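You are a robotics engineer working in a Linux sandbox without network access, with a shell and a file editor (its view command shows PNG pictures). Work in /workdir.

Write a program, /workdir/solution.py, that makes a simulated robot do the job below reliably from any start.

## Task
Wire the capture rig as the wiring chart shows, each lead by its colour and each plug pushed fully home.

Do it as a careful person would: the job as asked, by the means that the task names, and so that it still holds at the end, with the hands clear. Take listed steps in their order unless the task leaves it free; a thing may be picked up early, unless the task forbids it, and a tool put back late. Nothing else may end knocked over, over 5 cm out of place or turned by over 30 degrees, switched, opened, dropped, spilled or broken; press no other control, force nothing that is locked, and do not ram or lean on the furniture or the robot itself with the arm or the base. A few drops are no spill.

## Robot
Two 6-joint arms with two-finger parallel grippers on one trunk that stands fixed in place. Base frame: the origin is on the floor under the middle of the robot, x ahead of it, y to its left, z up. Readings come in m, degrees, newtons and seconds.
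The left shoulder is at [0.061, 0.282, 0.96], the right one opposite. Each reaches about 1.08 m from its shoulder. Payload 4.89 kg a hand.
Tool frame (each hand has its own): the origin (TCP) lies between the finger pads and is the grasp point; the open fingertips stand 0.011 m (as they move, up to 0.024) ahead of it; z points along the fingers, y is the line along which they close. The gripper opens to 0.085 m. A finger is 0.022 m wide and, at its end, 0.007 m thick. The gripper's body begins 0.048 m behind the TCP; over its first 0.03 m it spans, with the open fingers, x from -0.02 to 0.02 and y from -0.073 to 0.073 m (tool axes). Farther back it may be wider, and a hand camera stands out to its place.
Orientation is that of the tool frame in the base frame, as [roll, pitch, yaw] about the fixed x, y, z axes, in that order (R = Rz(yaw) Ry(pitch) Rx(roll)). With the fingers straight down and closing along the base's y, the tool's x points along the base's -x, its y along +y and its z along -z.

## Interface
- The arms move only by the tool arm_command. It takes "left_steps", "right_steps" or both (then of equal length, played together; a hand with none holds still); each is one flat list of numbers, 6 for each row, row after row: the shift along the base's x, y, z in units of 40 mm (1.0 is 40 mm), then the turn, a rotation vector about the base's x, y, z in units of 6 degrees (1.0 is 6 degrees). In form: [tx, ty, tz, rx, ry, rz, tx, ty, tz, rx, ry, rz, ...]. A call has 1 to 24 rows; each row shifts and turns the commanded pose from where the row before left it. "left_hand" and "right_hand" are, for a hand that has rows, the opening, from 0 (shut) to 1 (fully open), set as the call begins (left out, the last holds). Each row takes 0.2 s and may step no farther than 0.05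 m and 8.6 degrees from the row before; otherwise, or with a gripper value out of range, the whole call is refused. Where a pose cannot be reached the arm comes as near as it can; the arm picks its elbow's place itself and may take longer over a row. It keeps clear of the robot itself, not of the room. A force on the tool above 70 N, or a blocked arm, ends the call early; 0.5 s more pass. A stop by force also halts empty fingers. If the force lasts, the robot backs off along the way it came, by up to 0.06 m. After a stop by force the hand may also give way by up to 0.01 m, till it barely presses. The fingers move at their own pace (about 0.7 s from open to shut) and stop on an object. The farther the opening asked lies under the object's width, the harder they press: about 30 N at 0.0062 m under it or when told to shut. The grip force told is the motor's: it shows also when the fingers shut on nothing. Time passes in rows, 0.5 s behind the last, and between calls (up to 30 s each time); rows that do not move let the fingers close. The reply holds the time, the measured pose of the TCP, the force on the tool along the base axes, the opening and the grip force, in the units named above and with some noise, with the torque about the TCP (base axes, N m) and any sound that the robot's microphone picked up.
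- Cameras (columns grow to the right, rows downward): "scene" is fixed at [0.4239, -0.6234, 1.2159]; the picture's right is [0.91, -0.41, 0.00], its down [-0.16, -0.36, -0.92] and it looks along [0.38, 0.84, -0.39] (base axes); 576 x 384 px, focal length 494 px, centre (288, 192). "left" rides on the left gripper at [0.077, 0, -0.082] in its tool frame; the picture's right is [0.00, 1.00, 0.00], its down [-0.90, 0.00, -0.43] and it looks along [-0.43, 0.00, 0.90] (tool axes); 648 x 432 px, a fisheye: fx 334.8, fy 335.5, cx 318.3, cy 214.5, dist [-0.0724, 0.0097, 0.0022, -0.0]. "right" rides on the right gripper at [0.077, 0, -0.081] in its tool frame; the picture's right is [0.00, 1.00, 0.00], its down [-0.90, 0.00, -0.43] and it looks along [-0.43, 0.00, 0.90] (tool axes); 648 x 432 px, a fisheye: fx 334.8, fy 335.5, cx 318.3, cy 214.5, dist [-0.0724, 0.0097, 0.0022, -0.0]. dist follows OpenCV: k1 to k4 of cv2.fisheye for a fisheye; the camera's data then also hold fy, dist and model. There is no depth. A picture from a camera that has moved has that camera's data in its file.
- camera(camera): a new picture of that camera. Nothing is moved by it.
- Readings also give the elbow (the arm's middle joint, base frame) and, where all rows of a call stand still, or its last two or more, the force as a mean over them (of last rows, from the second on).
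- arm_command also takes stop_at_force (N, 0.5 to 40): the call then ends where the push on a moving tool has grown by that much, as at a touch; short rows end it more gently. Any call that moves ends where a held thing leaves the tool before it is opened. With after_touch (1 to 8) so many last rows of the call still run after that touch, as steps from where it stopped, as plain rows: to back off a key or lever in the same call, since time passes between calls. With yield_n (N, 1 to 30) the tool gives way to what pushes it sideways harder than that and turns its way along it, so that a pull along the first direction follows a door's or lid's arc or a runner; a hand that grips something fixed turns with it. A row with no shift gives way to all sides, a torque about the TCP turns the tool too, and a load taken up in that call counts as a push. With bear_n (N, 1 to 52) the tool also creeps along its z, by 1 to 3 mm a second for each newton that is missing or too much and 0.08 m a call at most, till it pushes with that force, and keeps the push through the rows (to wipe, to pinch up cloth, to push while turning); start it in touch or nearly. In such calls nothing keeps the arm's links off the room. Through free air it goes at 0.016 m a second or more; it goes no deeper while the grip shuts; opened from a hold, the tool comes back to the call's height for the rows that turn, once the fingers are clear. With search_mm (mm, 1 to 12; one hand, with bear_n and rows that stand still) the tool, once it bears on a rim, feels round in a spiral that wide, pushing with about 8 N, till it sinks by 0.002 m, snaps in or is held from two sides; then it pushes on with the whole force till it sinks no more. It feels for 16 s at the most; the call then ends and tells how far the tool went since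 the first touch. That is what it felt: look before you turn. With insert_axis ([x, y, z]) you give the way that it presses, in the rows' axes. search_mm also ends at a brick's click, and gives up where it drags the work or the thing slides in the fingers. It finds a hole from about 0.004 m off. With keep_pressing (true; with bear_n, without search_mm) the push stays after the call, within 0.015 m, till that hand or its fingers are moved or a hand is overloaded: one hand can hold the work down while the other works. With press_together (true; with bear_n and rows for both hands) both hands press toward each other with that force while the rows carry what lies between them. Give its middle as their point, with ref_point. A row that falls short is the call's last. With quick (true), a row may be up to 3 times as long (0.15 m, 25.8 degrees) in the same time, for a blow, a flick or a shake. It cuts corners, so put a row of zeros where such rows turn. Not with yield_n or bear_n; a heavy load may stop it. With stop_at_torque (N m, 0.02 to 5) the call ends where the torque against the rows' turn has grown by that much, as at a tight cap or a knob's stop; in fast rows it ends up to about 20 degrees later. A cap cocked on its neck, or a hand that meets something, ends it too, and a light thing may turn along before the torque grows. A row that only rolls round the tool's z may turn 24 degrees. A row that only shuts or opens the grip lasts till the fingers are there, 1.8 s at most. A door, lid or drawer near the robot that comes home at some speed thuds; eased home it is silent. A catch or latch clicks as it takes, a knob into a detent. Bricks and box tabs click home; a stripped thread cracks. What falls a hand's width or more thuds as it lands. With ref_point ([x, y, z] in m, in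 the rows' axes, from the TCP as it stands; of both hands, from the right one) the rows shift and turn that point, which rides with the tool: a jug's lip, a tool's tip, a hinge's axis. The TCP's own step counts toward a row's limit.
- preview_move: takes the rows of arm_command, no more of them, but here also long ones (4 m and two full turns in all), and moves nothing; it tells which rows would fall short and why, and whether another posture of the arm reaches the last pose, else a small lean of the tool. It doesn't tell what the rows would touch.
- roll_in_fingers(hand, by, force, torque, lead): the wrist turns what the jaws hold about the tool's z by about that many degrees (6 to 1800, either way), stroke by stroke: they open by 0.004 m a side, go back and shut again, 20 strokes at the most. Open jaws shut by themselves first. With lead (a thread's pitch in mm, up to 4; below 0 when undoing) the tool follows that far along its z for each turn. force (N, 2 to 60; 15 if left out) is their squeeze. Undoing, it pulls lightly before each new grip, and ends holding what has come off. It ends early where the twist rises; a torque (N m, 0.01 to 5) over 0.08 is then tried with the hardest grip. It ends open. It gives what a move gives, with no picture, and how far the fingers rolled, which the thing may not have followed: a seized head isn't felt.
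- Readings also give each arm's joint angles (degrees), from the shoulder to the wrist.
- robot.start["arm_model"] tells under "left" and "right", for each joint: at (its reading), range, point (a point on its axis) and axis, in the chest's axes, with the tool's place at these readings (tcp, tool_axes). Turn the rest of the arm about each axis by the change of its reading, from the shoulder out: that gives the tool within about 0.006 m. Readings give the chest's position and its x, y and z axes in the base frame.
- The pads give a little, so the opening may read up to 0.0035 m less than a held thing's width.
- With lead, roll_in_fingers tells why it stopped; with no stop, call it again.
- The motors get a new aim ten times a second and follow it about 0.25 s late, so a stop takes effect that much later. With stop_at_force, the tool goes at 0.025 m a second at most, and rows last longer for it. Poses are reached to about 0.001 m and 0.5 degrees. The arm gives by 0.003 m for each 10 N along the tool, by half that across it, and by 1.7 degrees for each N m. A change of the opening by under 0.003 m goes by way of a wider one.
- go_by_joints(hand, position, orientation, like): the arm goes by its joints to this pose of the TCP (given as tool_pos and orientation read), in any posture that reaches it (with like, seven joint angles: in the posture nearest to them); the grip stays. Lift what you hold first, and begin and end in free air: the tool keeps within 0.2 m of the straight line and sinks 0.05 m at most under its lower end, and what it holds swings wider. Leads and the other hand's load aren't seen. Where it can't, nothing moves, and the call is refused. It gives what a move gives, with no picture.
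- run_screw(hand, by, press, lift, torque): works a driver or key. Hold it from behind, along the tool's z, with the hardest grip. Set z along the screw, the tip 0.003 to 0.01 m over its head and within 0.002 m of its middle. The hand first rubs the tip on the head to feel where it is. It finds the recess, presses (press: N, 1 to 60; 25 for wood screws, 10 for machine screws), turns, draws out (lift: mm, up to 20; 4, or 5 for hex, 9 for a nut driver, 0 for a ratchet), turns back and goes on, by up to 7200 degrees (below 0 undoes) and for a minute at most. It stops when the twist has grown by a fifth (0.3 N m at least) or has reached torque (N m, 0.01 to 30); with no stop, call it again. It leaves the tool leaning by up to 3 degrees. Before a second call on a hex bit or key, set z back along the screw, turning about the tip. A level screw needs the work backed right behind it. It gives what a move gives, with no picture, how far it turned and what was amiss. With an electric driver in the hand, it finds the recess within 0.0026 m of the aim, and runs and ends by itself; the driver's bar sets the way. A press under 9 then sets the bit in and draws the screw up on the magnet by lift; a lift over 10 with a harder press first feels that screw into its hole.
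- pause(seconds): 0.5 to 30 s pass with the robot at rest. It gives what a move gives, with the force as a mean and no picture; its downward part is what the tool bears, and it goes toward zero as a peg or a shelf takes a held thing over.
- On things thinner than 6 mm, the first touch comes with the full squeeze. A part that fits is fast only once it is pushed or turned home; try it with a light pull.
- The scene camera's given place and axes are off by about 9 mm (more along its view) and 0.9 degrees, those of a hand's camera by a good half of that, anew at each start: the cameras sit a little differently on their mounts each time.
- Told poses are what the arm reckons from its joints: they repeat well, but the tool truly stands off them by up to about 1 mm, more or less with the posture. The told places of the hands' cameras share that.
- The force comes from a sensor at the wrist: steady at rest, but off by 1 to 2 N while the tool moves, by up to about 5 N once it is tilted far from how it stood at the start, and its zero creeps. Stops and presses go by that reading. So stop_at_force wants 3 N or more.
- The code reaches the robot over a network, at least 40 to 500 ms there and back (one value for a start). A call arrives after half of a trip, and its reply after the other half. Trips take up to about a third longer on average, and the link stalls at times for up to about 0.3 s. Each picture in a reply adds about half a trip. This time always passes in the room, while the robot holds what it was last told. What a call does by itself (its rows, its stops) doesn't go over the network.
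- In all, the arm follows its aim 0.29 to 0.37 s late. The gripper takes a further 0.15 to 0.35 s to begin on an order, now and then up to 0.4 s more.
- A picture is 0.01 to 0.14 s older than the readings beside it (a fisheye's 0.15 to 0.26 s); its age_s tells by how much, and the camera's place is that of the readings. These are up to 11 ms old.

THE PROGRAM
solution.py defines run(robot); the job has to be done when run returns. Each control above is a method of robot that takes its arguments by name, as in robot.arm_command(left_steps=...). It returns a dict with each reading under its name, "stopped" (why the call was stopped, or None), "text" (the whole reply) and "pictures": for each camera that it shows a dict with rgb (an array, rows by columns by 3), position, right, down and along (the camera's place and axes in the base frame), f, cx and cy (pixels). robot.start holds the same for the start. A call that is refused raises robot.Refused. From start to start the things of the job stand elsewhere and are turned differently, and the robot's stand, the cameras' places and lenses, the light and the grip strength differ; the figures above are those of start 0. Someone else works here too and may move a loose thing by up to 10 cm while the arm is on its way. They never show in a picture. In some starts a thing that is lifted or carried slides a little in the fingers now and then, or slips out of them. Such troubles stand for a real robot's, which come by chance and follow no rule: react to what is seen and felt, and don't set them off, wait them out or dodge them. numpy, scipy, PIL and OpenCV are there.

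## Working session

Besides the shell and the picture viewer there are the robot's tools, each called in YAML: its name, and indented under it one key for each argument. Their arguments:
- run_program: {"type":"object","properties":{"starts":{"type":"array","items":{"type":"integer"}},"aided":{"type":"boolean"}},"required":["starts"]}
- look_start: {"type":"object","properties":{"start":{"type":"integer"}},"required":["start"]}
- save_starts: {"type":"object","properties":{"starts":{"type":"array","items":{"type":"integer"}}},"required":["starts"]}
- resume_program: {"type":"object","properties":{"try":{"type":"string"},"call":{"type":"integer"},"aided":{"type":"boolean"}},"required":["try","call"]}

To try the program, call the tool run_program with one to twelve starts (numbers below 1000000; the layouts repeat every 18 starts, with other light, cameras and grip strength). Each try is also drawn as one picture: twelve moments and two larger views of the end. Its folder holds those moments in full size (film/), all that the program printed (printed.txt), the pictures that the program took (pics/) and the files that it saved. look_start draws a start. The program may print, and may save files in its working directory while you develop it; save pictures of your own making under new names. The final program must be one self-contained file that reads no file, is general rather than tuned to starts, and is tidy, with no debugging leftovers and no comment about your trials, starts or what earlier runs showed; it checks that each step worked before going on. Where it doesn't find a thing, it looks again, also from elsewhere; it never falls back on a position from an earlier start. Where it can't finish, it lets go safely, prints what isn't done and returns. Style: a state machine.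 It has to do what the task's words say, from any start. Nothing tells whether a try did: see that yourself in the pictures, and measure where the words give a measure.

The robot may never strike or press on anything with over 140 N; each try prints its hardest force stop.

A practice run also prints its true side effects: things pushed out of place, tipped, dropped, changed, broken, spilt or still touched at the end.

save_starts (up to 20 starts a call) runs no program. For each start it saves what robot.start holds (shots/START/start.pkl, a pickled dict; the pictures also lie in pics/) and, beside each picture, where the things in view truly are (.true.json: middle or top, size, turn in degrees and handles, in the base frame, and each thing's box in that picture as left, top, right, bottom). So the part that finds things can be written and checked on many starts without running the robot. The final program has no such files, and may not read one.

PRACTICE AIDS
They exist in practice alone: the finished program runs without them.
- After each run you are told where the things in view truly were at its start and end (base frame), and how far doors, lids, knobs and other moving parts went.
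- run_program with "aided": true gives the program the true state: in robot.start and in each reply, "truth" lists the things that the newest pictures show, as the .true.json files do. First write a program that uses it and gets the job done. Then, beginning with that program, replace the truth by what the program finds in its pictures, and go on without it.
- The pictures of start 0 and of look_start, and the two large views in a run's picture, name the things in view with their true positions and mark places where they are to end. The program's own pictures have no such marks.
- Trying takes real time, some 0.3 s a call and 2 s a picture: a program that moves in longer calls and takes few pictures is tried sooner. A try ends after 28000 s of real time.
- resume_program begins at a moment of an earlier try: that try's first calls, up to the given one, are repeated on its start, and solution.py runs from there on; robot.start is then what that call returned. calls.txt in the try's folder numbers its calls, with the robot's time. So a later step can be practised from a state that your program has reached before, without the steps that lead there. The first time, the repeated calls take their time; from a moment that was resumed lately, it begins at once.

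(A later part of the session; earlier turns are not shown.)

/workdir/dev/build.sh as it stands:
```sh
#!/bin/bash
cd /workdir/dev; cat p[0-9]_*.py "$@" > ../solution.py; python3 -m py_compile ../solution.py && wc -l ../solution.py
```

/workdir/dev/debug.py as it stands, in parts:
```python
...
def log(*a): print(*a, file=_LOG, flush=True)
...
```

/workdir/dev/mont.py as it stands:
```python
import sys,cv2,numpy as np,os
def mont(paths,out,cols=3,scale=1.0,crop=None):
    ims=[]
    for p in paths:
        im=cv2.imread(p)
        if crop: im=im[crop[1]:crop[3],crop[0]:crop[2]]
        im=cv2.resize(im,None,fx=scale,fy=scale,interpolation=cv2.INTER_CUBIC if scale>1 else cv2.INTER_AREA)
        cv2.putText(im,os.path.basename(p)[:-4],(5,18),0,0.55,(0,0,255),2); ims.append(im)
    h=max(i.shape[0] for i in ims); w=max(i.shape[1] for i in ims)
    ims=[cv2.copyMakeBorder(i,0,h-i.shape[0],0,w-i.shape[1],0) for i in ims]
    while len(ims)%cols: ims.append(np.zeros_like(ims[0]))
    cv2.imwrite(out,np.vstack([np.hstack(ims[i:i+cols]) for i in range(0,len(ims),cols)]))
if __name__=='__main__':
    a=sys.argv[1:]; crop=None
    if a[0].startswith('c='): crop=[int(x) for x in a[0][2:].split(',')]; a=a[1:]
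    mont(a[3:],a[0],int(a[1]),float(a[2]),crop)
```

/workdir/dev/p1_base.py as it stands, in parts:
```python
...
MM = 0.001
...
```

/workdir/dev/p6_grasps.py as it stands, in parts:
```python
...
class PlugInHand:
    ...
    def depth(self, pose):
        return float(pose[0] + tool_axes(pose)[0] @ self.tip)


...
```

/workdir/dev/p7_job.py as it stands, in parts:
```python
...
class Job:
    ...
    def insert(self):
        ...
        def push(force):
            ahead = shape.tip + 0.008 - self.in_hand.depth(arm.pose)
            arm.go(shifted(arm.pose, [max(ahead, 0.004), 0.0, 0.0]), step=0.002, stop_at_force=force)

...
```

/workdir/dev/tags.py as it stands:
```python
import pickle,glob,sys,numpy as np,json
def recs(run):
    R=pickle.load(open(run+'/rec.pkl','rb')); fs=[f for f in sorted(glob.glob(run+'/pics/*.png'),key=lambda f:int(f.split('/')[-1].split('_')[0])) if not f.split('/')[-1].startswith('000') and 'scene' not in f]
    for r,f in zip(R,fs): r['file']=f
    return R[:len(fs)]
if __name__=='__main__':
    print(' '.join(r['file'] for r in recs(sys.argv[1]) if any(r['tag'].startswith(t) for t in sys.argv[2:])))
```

View /workdir/v/a.png

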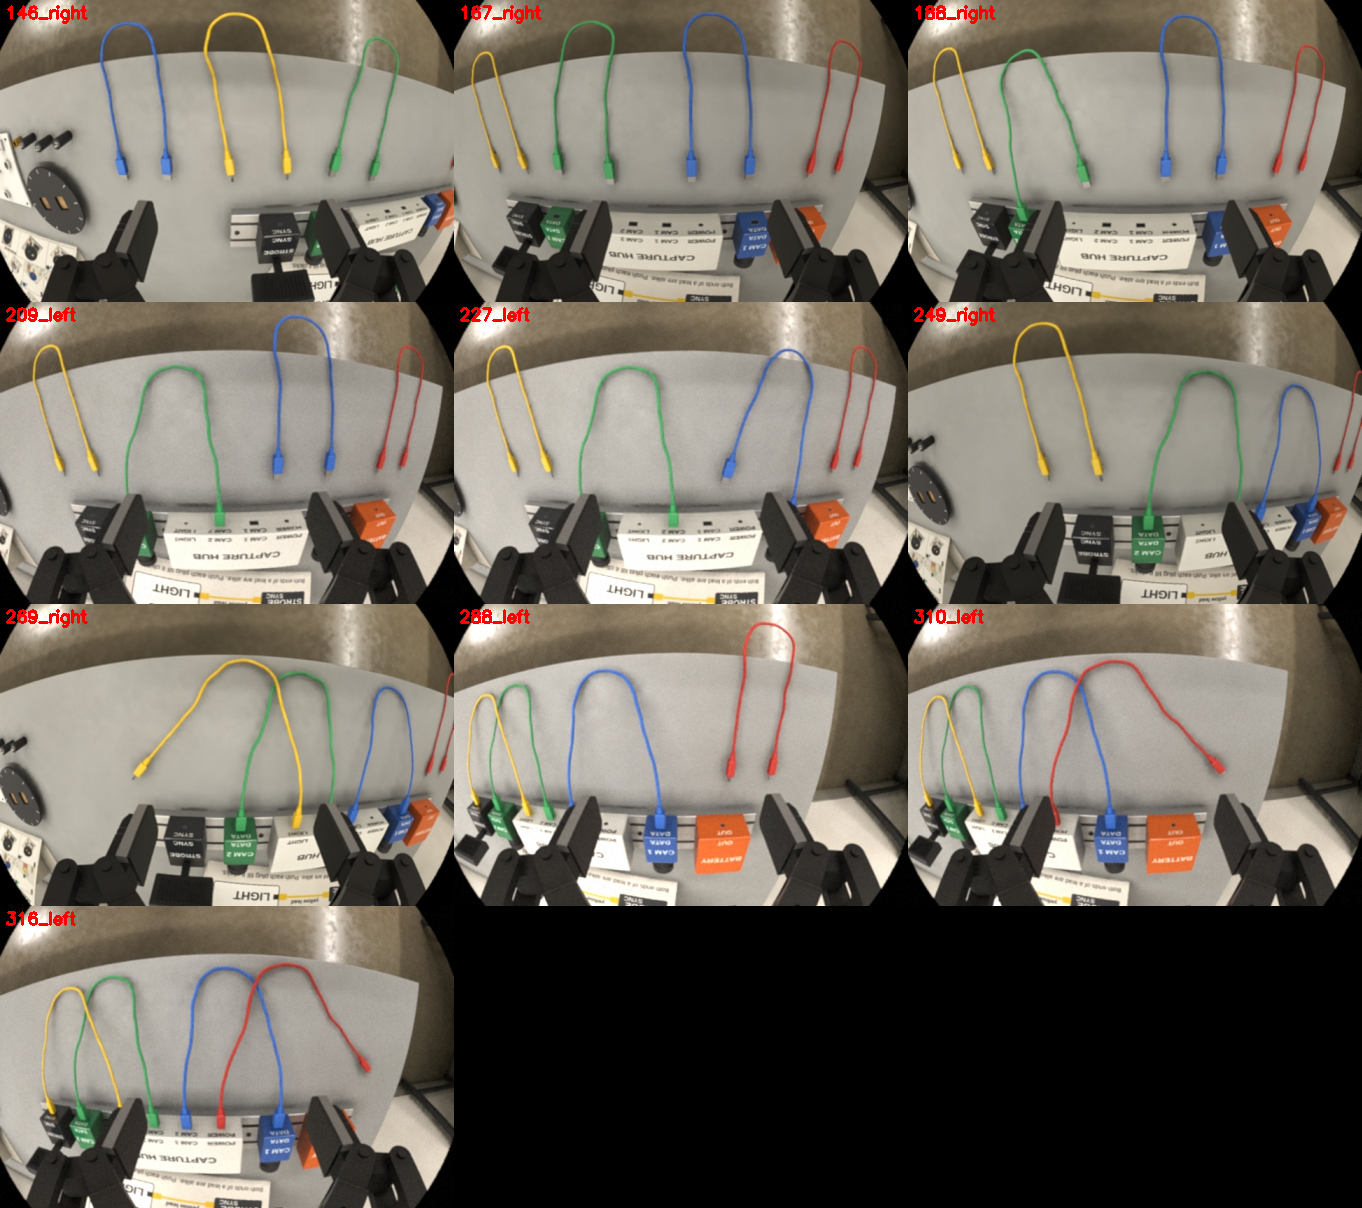

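View /workdir/v/b.png

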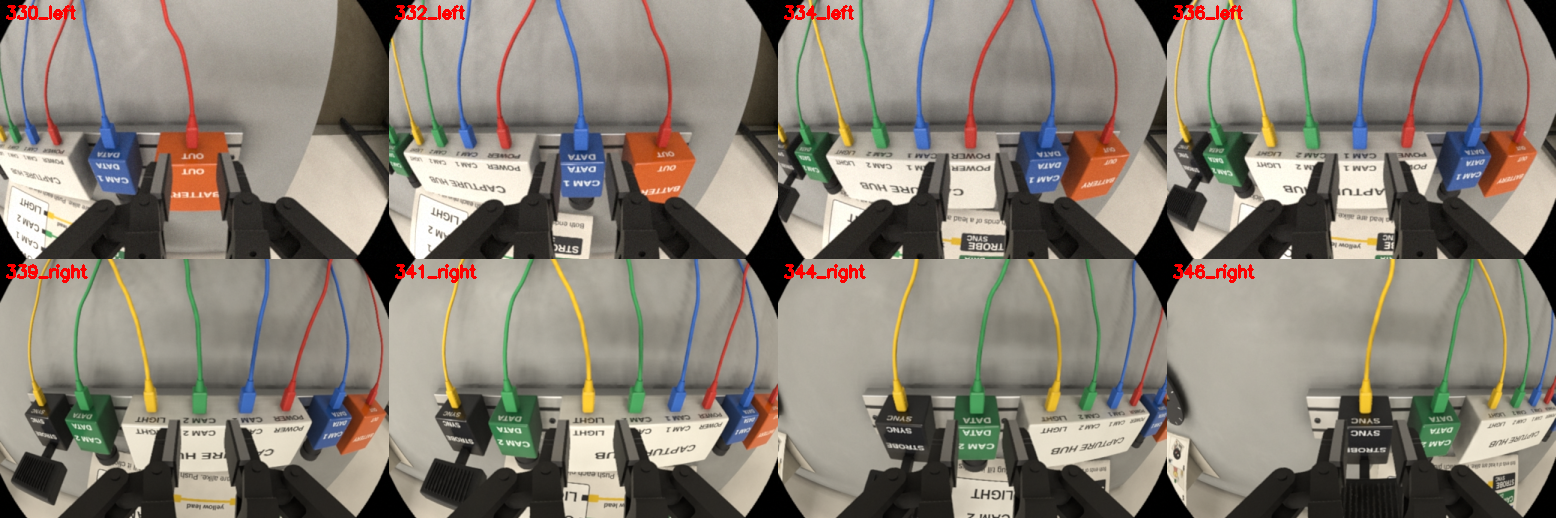

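```bash
cd /workdir/dev
python3 - <<'E'
s=open('p7_job.py').read()
s=s.replace('ahead = shape.tip + 0.008 - self.in_hand.depth(arm.pose)','ahead = shape.tip + 0.004 + force * 0.5 * MM - self.in_hand.depth(arm.pose)')
open('p7_job.py','w').write(s)
E
cat > sl.sh <<'E'
#!/bin/bash
# condensed log: sl.sh run [grep pattern]
grep -vE "^      \{|recover|cable_shift \[|standing_out -?0.00[01]" $1/log.txt | sed -e 's/array//g' -e 's/np.float64//g' -e 's/stopped in row//' -e 's/the force on the tool changed by as much as was asked.*| heard/FORCE/' -e 's/  */ /g' | grep -E "${2:-.}" | cut -c1-${3:-230}
E
chmod +x sl.sh; ./build.sh debug.py
```

```text
1356 ../solution.py
```

run_program:
  starts: [19,22,26]

```text
start 19: the program ran to its end; ended at 642 s after 296 calls; force stops 0; side effects: none; picture: runs/011_start19/film.png
truly, at the start (base frame, m): red lead middle [0.656, 0.204, 0.743]; red plug middle [0.613, 0.068, 0.746], turned 174.0 degrees; red plug middle [0.643, 0.087, 0.746], turned 160.0 degrees; blue lead middle [0.631, -0.143, 0.743]; blue plug middle [0.623, -0.001, 0.747], turned -6.0 degrees; blue plug middle [0.669, -0.023, 0.747], turned -6.0 degrees; green lead middle [0.699, 0.243, 0.744]; green plug middle [0.732, 0.109, 0.747], turned -160.0 degrees; green plug middle [0.75, 0.127, 0.747], turned -163.0 degrees; yellow lead middle [0.713, -0.175, 0.743]; yellow plug middle [0.725, -0.033, 0.746], turned -14.0 degrees; yellow plug middle [0.768, -0.06, 0.746], turned -14.0 degrees; roller post middle [0.683, -0.595, 0.764], turned -90.0 degrees; roller post middle [0.689, -0.65, 0.764], turned -90.0 degrees; stage platter middle [0.823, -0.68, 0.759], turned -80.0 degrees; platter rest middle [0.823, -0.68, 0.75], turned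 -90.0 degrees
truly, at the end (base frame, m): red lead middle [0.675, 0.187, 0.766]; red plug middle [0.798, 0.093, 0.79], turned -90.0 degrees; red plug middle [0.798, 0.275, 0.79], turned -90.0 degrees; blue lead middle [0.672, 0.106, 0.765]; blue plug middle [0.8, 0.18, 0.79], turned -90.0 degrees; blue plug middle [0.799, 0.041, 0.791], turned -90.0 degrees; green lead middle [0.672, -0.076, 0.765]; green plug middle [0.799, -0.15, 0.79], turned -90.0 degrees; green plug middle [0.8, -0.011, 0.79], turned -90.0 degrees; yellow lead middle [0.674, -0.152, 0.766]; yellow plug middle [0.8, -0.063, 0.79], turned -90.0 degrees; yellow plug middle [0.8, -0.235, 0.79], turned -90.0 degrees; roller post middle [0.683, -0.595, 0.764], turned -90.0 degrees; roller post middle [0.689, -0.65, 0.764], turned -90.0 degrees; roller post middle [0.683, -0.705, 0.764], turned -90.0 degrees; stage platter middle [0.823, -0.68, 0.759], turned -80.0 degrees
All eight plugs are home.

start 22: the program ran to its end; ended at 638 s after 310 calls; force stops 0; side effects: none; picture: runs/011_start22/film.png
truly, at the start (base frame, m): red lead middle [0.543, 0.243, 0.712]; red plug middle [0.597, 0.121, 0.746], turned 25.0 degrees; red plug middle [0.627, 0.168, 0.746], turned -47.0 degrees; blue lead middle [0.614, -0.202, 0.744]; blue plug middle [0.612, -0.058, 0.747], turned -6.0 degrees; blue plug middle [0.654, -0.086, 0.747], turned -6.0 degrees; green lead middle [0.663, 0.223, 0.743]; green plug middle [0.702, 0.09, 0.747], turned -155.0 degrees; green plug middle [0.741, 0.12, 0.747], turned -152.0 degrees; yellow lead middle [0.696, -0.143, 0.744]; yellow plug middle [0.729, -0.006, 0.746], turned -21.0 degrees; yellow plug middle [0.768, -0.036, 0.746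], turned -23.0 degrees
truly, at the end (base frame, m): red lead middle [0.618, 0.302, 0.704]; red plug middle [0.798, 0.275, 0.79], turned 27.0 degrees; red plug middle [0.584, 0.307, 0.51], turned -30.0 degrees; blue lead middle [0.672, 0.106, 0.766]; blue plug middle [0.799, 0.18, 0.791], turned -90.0 degrees; blue plug middle [0.799, 0.041, 0.791], turned -90.0 degrees; green lead middle [0.672, -0.076, 0.765]; green plug middle [0.799, -0.15, 0.79], turned -90.0 degrees; green plug middle [0.799, -0.011, 0.79], turned -90.0 degrees; yellow lead middle [0.674, -0.152, 0.766]; yellow plug middle [0.8, -0.063, 0.79], turned -90.0 degrees; yellow plug middle [0.8, -0.235, 0.79], turned -90.0 degrees; roller post middle [0.683, -0.595, 0.764], turned -90.0 degrees; roller post middle [0.689, -0.65, 0.764], turned -90.0 degrees; roller post middle [0.683, -0.705, 0.764], turned -90.0 degrees; stage platter middle [0.823, -0.68, 0.759], turned -80.0 degrees
red lead: no plug lies ready to be taken; laying it anew
red lead: no place to take its cable
red lead: no plug lies ready to be taken; laying it anew
red lead: no place to take its cable
red lead: no plug lies ready to be taken; laying it anew
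red lead: no place to take its cable
red lead: no plug lies ready to be taken; laying it anew
red lead: no place to take its cable
red lead: no plug lies ready to be taken; laying it anew
red lead: no place to take its cable
red lead: no plug lies ready to be taken; laying it anew
red lead: no place to take its cable
Not done: the red lead is not plugged into hub POWER.

start 26: the program ran to its end; ended at 769 s after 301 calls; force stops 0; side effects: none; picture: runs/011_start26/film.png
truly, at the start (base frame, m): red lead middle [0.576, 0.205, 0.741]; red plug middle [0.604, 0.067, 0.746], turned -159.0 degrees; red plug middle [0.643, 0.099, 0.746], turned -159.0 degrees; blue lead middle [0.688, -0.303, 0.743]; blue plug middle [0.609, -0.185, 0.747], turned 25.0 degrees; blue plug middle [0.659, -0.18, 0.747], turned 22.0 degrees; green lead middle [0.736, 0.227, 0.743]; green plug middle [0.726, 0.085, 0.747], turned -175.0 degrees; green plug middle [0.772, 0.105, 0.747], turned -175.0 degrees; yellow lead middle [0.753, -0.309, 0.744]; yellow plug middle [0.733, -0.159, 0.746], turned 2.0 degrees; yellow plug middle [0.771, -0.197, 0.746], turned 11.0 degrees
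truly, at the end (base frame, m): red lead middle [0.675, 0.137, 0.766]; red plug middle [0.798, 0.043, 0.79], turned -90.0 degrees; red plug middle [0.798, 0.225, 0.79], turned -90.0 degrees; blue lead middle [0.672, 0.059, 0.764]; blue plug middle [0.8, 0.13, 0.79], turned -90.0 degrees; blue plug middle [0.8, -0.009, 0.79], turned -90.0 degrees; green lead middle [0.673, -0.12, 0.764]; green plug middle [0.8, -0.2, 0.79], turned -90.0 degrees; green plug middle [0.8, -0.061, 0.79], turned -90.0 degrees; yellow lead middle [0.702, -0.181, 0.778]; yellow plug middle [0.8, -0.285, 0.79], turned 90.0 degrees; yellow plug middle [0.8, -0.113, 0.79], turned 91.0 degrees; roller post middle [0.683, -0.645, 0.764], turned -90.0 degrees; roller post middle [0.689, -0.7, 0.764], turned -90.0 degrees; roller post middle [0.683, -0.755, 0.764], turned -90.0 degrees
All eight plugs are home.
```

```bash
cd /workdir; dev/sl.sh runs/011_start22 "choose|plan_|SETB|lay |SHORT|cable_path|thud" | head -50; python3 - <<'E'
import sys; sys.path.insert(0,'dev')
from tags import recs
from mont import mont
R=recs('runs/011_start22')
f=[r['file'] for r in R if r['tag'].startswith(('scan red','take_cable red','take_plug red','check red'))]
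print(len(f)); mont(f[:12],'v/a.png',3,0.7)
E
```

```text
[34-34 t=45 cpu=0.0] choose right -> FIND ('blue', -0.48)
 cable_path (58, ([-0.161, -0.127, -0.043]), ([-0.2002, -0.0677, -0.0423]), ([0. , 0.4722]))
[40-40 t=53 cpu=0.1] plan_cable right -> TAKE_CABLE (([ -0.2191, -0.3085, -0.0282, -28.7814, 0. , 0. ]), 0.219, 0.221, (-90.0), -0.48)
[45-50 t=87 cpu=0.0] lay right -> RECOVER 
[52-52 t=91 cpu=0.0] choose right -> FIND ('yellow', -0.32)
 cable_path (59, ([-0.0611, -0.0748, -0.044 ]), ([-0.0791, -0.0171, -0.0433]), ([0. , 0.4708]))
[58-58 t=100 cpu=0.1] plan_cable right -> TAKE_CABLE (([ -0.1925, -0.2242, -0.0282, -41.6814, 0. , 0. ]), 0.22, 0.22, (-90.0), -0.32)
[63-68 t=132 cpu=0.0] lay right -> RECOVER 
[70-70 t=135 cpu=0.0] choose right -> FIND ('green', -0.09)
 cable_path (60, ([-0.1206, 0.0989, -0.043 ]), ([-0.0688, 0.0987, -0.0433]), ([0. , 0.4744]))
[77-77 t=146 cpu=0.1] plan_cable left -> TAKE_CABLE (([-0.1963, 0.2877, -0.0282, 35.3106, 0. , 0. ]), 0.219, 0.221, (90.0), -0.09)
[82-87 t=179 cpu=0.0] lay left -> RECOVER 
[89-89 t=183 cpu=0.0] choose left -> FIND ('red', 0.32)
 cable_path (57, ([-0.2145, 0.1765, -0.044 ]), ([-0.2119, 0.0978, -0.0418]), ([0. , 0.4669]))
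[95-95 t=192 cpu=0.0] plan_cable left -> TAKE_CABLE (([ -0.3151, 0.2858, -0.0775, -46.6886, 0. , 0. ]), 0.161, 0.279, (90.0), 0.32)
[99-106 t=230 cpu=0.1] lay left -> RECOVER 
[108-108 t=234 cpu=0.0] choose left -> FIND ('blue', 0.09)
 cable_path (59, ([-0.1056, -0.4275, -0.043 ]), ([-0.0738, -0.5019, -0.0414]), ([0. , 0.4704]))
[115-115 t=244 cpu=0.1] plan_cable right -> TAKE_CABLE (([-0.2996, -0.4815, -0.0372, 86.5774, 0. , 0. ]), 0.22, 0.22, (90.0), 0.09)
[119-125 t=282 cpu=0.0] lay right -> RECOVER 
[127-127 t=286 cpu=0.0] choose right -> FIND ('green', None)
[133-133 t=294 cpu=0.0] plan_plug right -> TAKE_PLUG ('CAM 2 DATA', ([-0.0658, -0.1368, -0.043 , 0.9735, 0. , -3.4109]))
[146-146 t=325 cpu=0.0] choose right -> FIND ('green', None)
[152-152 t=332 cpu=0.0] plan_plug right -> TAKE_PLUG ('hub CAM 2', ([-0.0635, -0.0456, -0.043 , 14.9505, 0. , -1.5976]))
[163-163 t=360 cpu=0.0] choose right -> FIND ('blue', None)
[170-170 t=372 cpu=0.0] plan_plug left -> TAKE_PLUG ('CAM 1 DATA', ([-0.0679, 0.1474, -0.043 , -0.6257, 0. , -1.9429]))
[182-182 t=402 cpu=0.0] choose left -> FIND ('blue', None)
[188-188 t=408 cpu=0.0] plan_plug left -> TAKE_PLUG ('hub CAM 1', ([ -0.0622, 0.0519, -0.043 , -11.4362, 0. , 1.0247]))
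[199-199 t=437 cpu=0.0] choose left -> FIND ('yellow', None)
[206-206 t=448 cpu=0.0] plan_plug right -> TAKE_PLUG ('hub LIGHT', ([-0.0662, -0.2575, -0.044 , 4.8047, 0. , 0.7423]))
[220-220 t=484 cpu=0.0] choose right -> FIND ('yellow', None)
[226-226 t=493 cpu=0.0] plan_plug right -> TAKE_PLUG ('STROBE SYNC', ([ -0.071 , -0.3585, -0.044 , -50.5628, 0. , -6.9223]))
[238-238 t=524 cpu=0.0] choose right -> FIND ('red', None)
[245-245 t=534 cpu=0.0] plan_plug left -> TAKE_PLUG ('BATTERY OUT', ([-0.0332, 0.3865, -0.044 , 15.233 , 0. , 1.1373]))
[258-258 t=566 cpu=0.0] choose left -> FIND ('red', None)
 SETBACK red no plug lies ready to be taken; laying it anew
[264-264 t=573 cpu=0.0] plan_plug left -> PLAN_CABLE ('BATTERY OUT', ([-0.0326, 0.3867, -0.044 , 14.6878, 0.1036, 0.8633]))
 cable_path (34, ([-0.2647, 0.3058, -0.0973]), ([-0.0406, 0.26 , 0. ]), ([0.1664, 0.44 ]))
 SETBACK red no place to take its cable
[264-264 t=573 cpu=0.0] plan_cable left -> RECOVER None
[264-264 t=573 cpu=0.0] choose left -> FIND ('red', None)
 SETBACK red no plug lies ready to be taken; laying it anew
[270-270 t=581 cpu=0.0] plan_plug left -> PLAN_CABLE ('BATTERY OUT', ([-0.0326, 0.3867, -0.044 , 14.6878, 0.1036, 0.8633]))
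 cable_path (34, ([-0.2634, 0.3059, -0.1033]), ([-0.0406, 0.26 , 0. ]), ([0.1616, 0.44 ]))
 SETBACK red no place to take its cable
[270-270 t=581 cpu=0.0] plan_cable left -> RECOVER None
[270-270 t=581 cpu=0.0] choose left -> FIND ('red', None)
 SETBACK red no plug lies ready to be taken; laying it anew
[276-276 t=589 cpu=0.0] plan_plug left -> PLAN_CABLE ('BATTERY OUT', ([-0.0326, 0.3867, -0.044 , 14.6878, 0.1036, 0.8633]))
 cable_path (33, ([-0.2638, 0.3004, -0.0807]), ([-0.0406, 0.26 , 0. ]), ([0.183, 0.44 ]))
29
```

View /workdir/v/a.png

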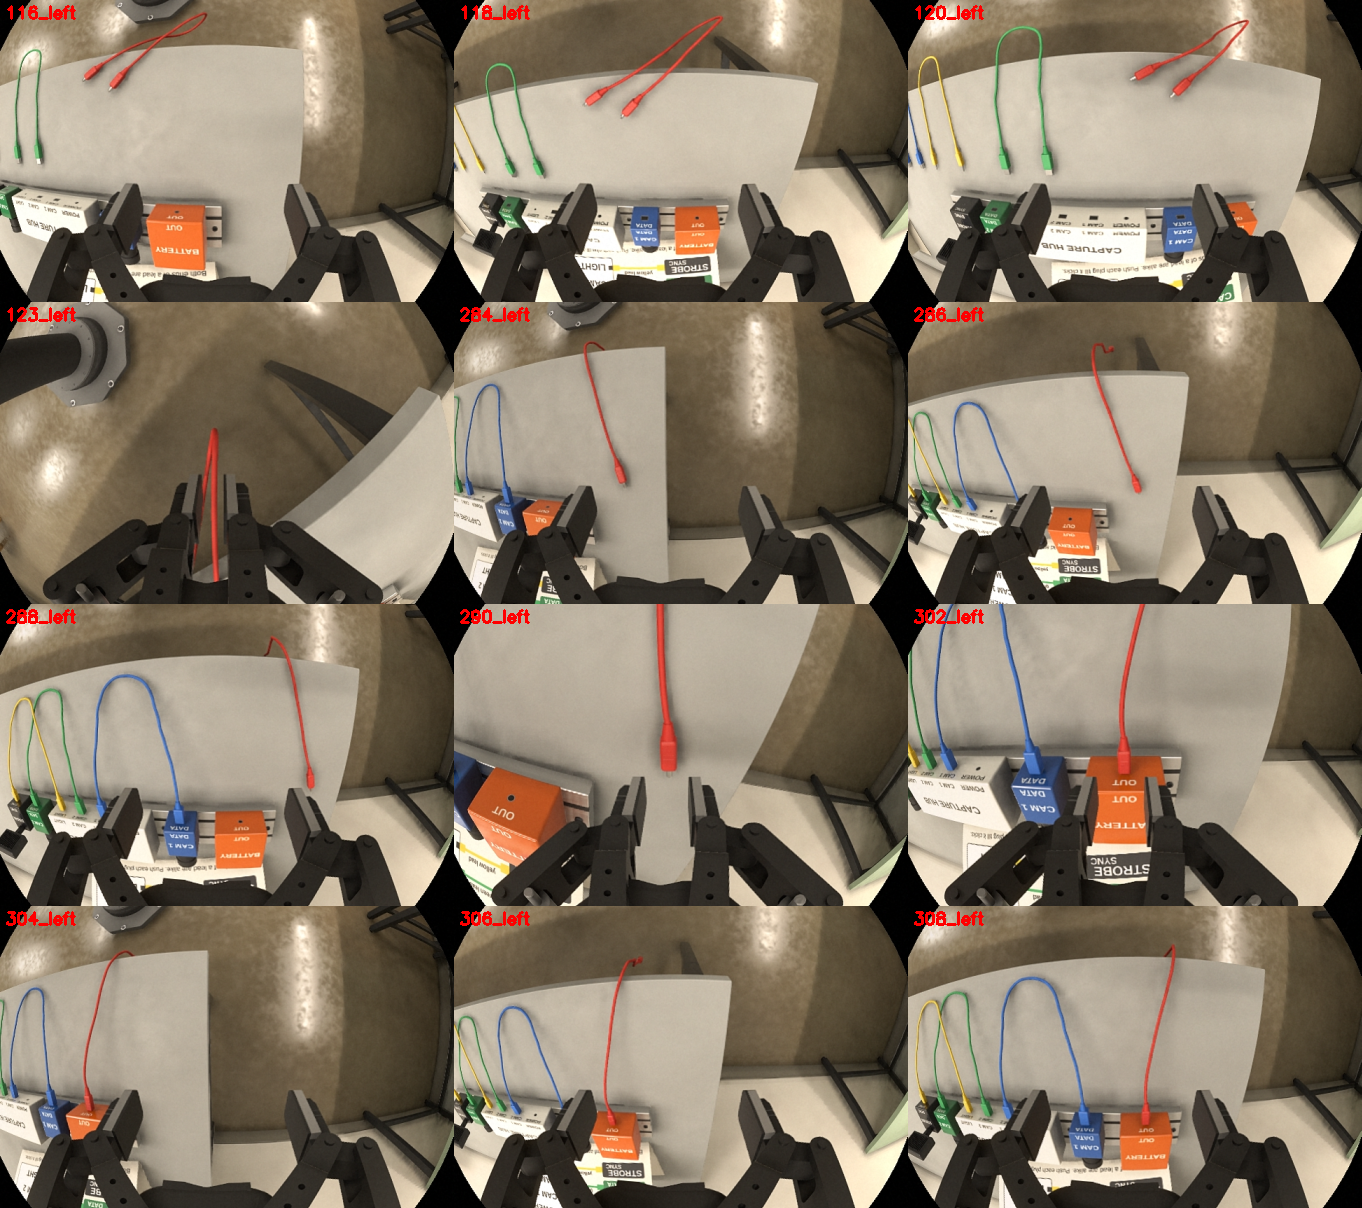

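```bash
cd /workdir; for r in 010_start0 011_start19 011_start26; do echo $r; dev/sl.sh runs/$r "plan_cable|SETB|SHORT|thud|plan_plug|sank|standing" 170; done; python3 - <<'E'
import sys; sys.path.insert(0,'dev')
from tags import recs
from mont import mont
R=recs('runs/011_start26')
mont([r['file'] for r in R if r['tag'].startswith('scan')][2::3],'v/a.png',4,0.55)
E
```

```text
010_start0
[40-40 t=68 cpu=0.1] plan_cable right -> TAKE_CABLE (([ -0.174 , -0.3011, -0.0282, -35.0814, 0. , 0. ]), 0.22, 0.22, (-90.0), -0.32)
[58-58 t=119 cpu=0.1] plan_cable right -> TAKE_CABLE (([-0.1341, -0.2013, -0.0282, -5.7546, 0. , 0. ]), 0.216, 0.224, (-90.0), -0.48)
[78-78 t=176 cpu=0.1] plan_cable left -> TAKE_CABLE (([-0.184 , 0.2123, -0.0282, 52.3833, 0. , 0. ]), 0.21, 0.23, (90.0), -0.09)
[96-96 t=228 cpu=0.1] plan_cable left -> TAKE_CABLE (([-0.1789, 0.341 , -0.0282, 3.3595, 0. , 0. ]), 0.216, 0.224, (90.0), 0.32)
[115-115 t=283 cpu=0.1] plan_cable right -> TAKE_CABLE (([-0.2984, -0.4804, -0.0361, 87.8368, 0. , 0. ]), 0.219, 0.221, (90.0), 0.09)
[133-133 t=340 cpu=0.0] plan_plug right -> TAKE_PLUG ('CAM 2 DATA', ([-0.0726, -0.1569, -0.043 , -4.0434, 0. , -4.0509]))
 standing_out 0.0
[152-152 t=384 cpu=0.0] plan_plug right -> TAKE_PLUG ('hub CAM 2', ([-0.055 , -0.0599, -0.043 , 10.5285, 0. , 0.9223]))
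 standing_out 0.0
[171-171 t=431 cpu=0.0] plan_plug left -> TAKE_PLUG ('CAM 1 DATA', ([-0.0666, 0.154 , -0.043 , 2.6882, 0. , 1.5315]))
 standing_out 0.0
[188-188 t=472 cpu=0.0] plan_plug left -> TAKE_PLUG ('hub CAM 1', ([ -0.0584, 0.0573, -0.043 , -12.8402, 0. , 4.2432]))
 standing_out 0.0
[208-208 t=519 cpu=0.0] plan_plug right -> TAKE_PLUG ('hub LIGHT', ([-0.0688, -0.2392, -0.044 , 10.1881, 0. , -1.1735]))
 SHORT 216 [-0.0122 -0.078 0.0195 0.0791 10.3 0.2 ] [-0.0066 0.0001 0.0003 0. -0.8 -0.4 ]
 SHORT 218 [-0.029 -0.0779 0.1 0.0791 9.6 -0.2 ] [ 0.0051 -0.0006 0.0001 0.1 0.5 -0.2 ]
[226-226 t=567 cpu=0.0] plan_plug right -> TAKE_PLUG ('STROBE SYNC', ([ -0.0675, -0.3308, -0.044 , -42.997 , 0. , -3.4145]))
[244-244 t=612 cpu=0.0] plan_plug left -> TAKE_PLUG ('hub POWER', ([-0.0616, 0.2715, -0.044 , -2.6484, 0. , 0.6376]))
[270-270 t=674 cpu=0.0] plan_plug left -> TAKE_PLUG ('BATTERY OUT', ([-0.0681, 0.3433, -0.044 , 47.6613, 0. , 3.1625]))
 standing_out 0.0
 standing_out 0.0
 standing_out 0.0
011_start19
[40-40 t=55 cpu=0.1] plan_cable right -> TAKE_CABLE (([ -0.1954, -0.2508, -0.0282, -27.0969, 0. , 0. ]), 0.22, 0.22, (-90.0), -0.48)
[59-59 t=105 cpu=0.1] plan_cable right -> TAKE_CABLE (([ -0.1325, -0.2774, -0.0282, -35.3951, 0. , 0. ]), 0.218, 0.222, (-90.0), -0.32)
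[78-78 t=152 cpu=0.1] plan_cable left -> TAKE_CABLE (([-0.1448, 0.3156, -0.0282, 22.1726, 0. , 0. ]), 0.22, 0.22, (90.0), -0.09)
[97-97 t=200 cpu=0.1] plan_cable left -> TAKE_CABLE (([-0.1506, 0.2813, -0.0282, 8.0215, 0. , 0. ]), 0.217, 0.223, (90.0), 0.32)
[115-115 t=247 cpu=0.1] plan_cable right -> TAKE_CABLE (([-0.2983, -0.4771, -0.036 , 84.1672, 0. , 0. ]), 0.218, 0.222, (90.0), 0.09)
[133-133 t=298 cpu=0.0] plan_plug right -> TAKE_PLUG ('CAM 2 DATA', ([-0.0612, -0.1506, -0.043 , -3.663 , 0. , -5.0741]))
 call 140 stop: 3 (right hand): it sank and bears again, or is held from two sides; the commanded pose is now t | heard snap [-0.0194 -0.1651 0.0206 0.0156 6.1 -0.3 ] gap
[150-150 t=336 cpu=0.0] plan_plug right -> TAKE_PLUG ('hub CAM 2', ([-0.0621, -0.0552, -0.043 , 13.8332, 0. , -1.2206]))
[168-168 t=376 cpu=0.0] plan_plug left -> TAKE_PLUG ('CAM 1 DATA', ([-0.0706, 0.1526, -0.043 , 0.4873, 0. , 0.7112]))
[187-187 t=413 cpu=0.0] plan_plug left -> TAKE_PLUG ('hub CAM 1', ([ -0.0586, 0.0561, -0.043 , -11.6087, 0. , 0.6268]))
 call 196 stop: 3 (left hand): it sank and bears again, or is held from two sides; the commanded pose is now th | heard snap [-0.0189 0.0258 0.0219 -0.1247 5.4 0.7 ] gap 
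[207-207 t=454 cpu=0.0] plan_plug right -> TAKE_PLUG ('hub LIGHT', ([-0.0604, -0.281 , -0.044 , -2.7475, 0. , -0.7537]))
[227-227 t=500 cpu=0.0] plan_plug right -> TAKE_PLUG ('STROBE SYNC', ([ -0.0741, -0.3756, -0.044 , -55.0374, 0. , -5.2834]))
[247-247 t=544 cpu=0.0] plan_plug left -> TAKE_PLUG ('hub POWER', ([ -0.0781, 0.2033, -0.044 , -25.7395, 0. , -2.5156]))
[266-266 t=586 cpu=0.0] plan_plug left -> TAKE_PLUG ('BATTERY OUT', ([-0.0676, 0.3141, -0.044 , 40.1683, 0. , -0.8612]))
011_start26
[40-40 t=70 cpu=0.1] plan_cable right -> TAKE_CABLE (([-0.064 , -0.3338, -0.0282, 74.8657, 0. , 0. ]), 0.186, 0.254, (-90.0), -0.48)
[59-59 t=129 cpu=0.1] plan_cable right -> TAKE_CABLE (([-0.1637, -0.3332, 0.021 , 52.1454, 0. , 0. ]), 0.202, 0.238, (-90.0), -0.32)
[78-78 t=186 cpu=0.1] plan_cable left -> TAKE_CABLE (([-0.0951, 0.3506, -0.0282, 24.3471, 0. , 0. ]), 0.216, 0.224, (90.0), -0.09)
[97-97 t=241 cpu=0.1] plan_cable left -> TAKE_CABLE (([-0.2727, 0.3231, -0.037 , 31.6627, 0. , 0. ]), 0.217, 0.223, (90.0), 0.32)
[115-115 t=294 cpu=0.1] plan_cable right -> TAKE_CABLE (([-0.2888, -0.4492, -0.0366, 42.8059, 0. , 0. ]), 0.216, 0.224, (90.0), 0.09)
[133-133 t=351 cpu=0.0] plan_plug right -> TAKE_PLUG ('CAM 2 DATA', ([-0.0653, -0.1451, -0.043 , -1.0717, 0. , -0.6392]))
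[150-150 t=392 cpu=0.0] plan_plug right -> TAKE_PLUG ('hub CAM 2', ([-0.0619, -0.0536, -0.043 , 13.2056, 0. , -2.8086]))
[169-169 t=440 cpu=0.0] plan_plug left -> TAKE_PLUG ('CAM 1 DATA', ([-0.0656, 0.1508, -0.043 , 1.5801, 0. , -1.5566]))
 standing_out 0.0
[186-186 t=481 cpu=0.0] plan_plug left -> TAKE_PLUG ('hub CAM 1', ([ -0.062 , 0.0458, -0.043 , -11.9805, 0. , 0.9953]))
[206-206 t=529 cpu=0.0] plan_plug right -> TAKE_PLUG ('STROBE SYNC', ([ -0.0864, -0.417 , -0.044 , -17.9196, 0. , -3.1694]))
[226-226 t=580 cpu=0.0] plan_plug right -> TAKE_PLUG ('hub LIGHT', ([ -0.0722, -0.3822, -0.044 , -55.8739, 0. , -5.8991]))
[246-246 t=639 cpu=0.0] plan_plug left -> TAKE_PLUG ('hub POWER', ([-0.0582, 0.3013, -0.044 , 5.965 , 0. , -0.4665]))
[271-271 t=702 cpu=0.0] plan_plug left -> TAKE_PLUG ('BATTERY OUT', ([-0.0761, 0.3611, -0.044 , 51.7768, 0. , 0.0154]))
 standing_out 0.0
 standing_out 0.0
 standing_out 0.0
```

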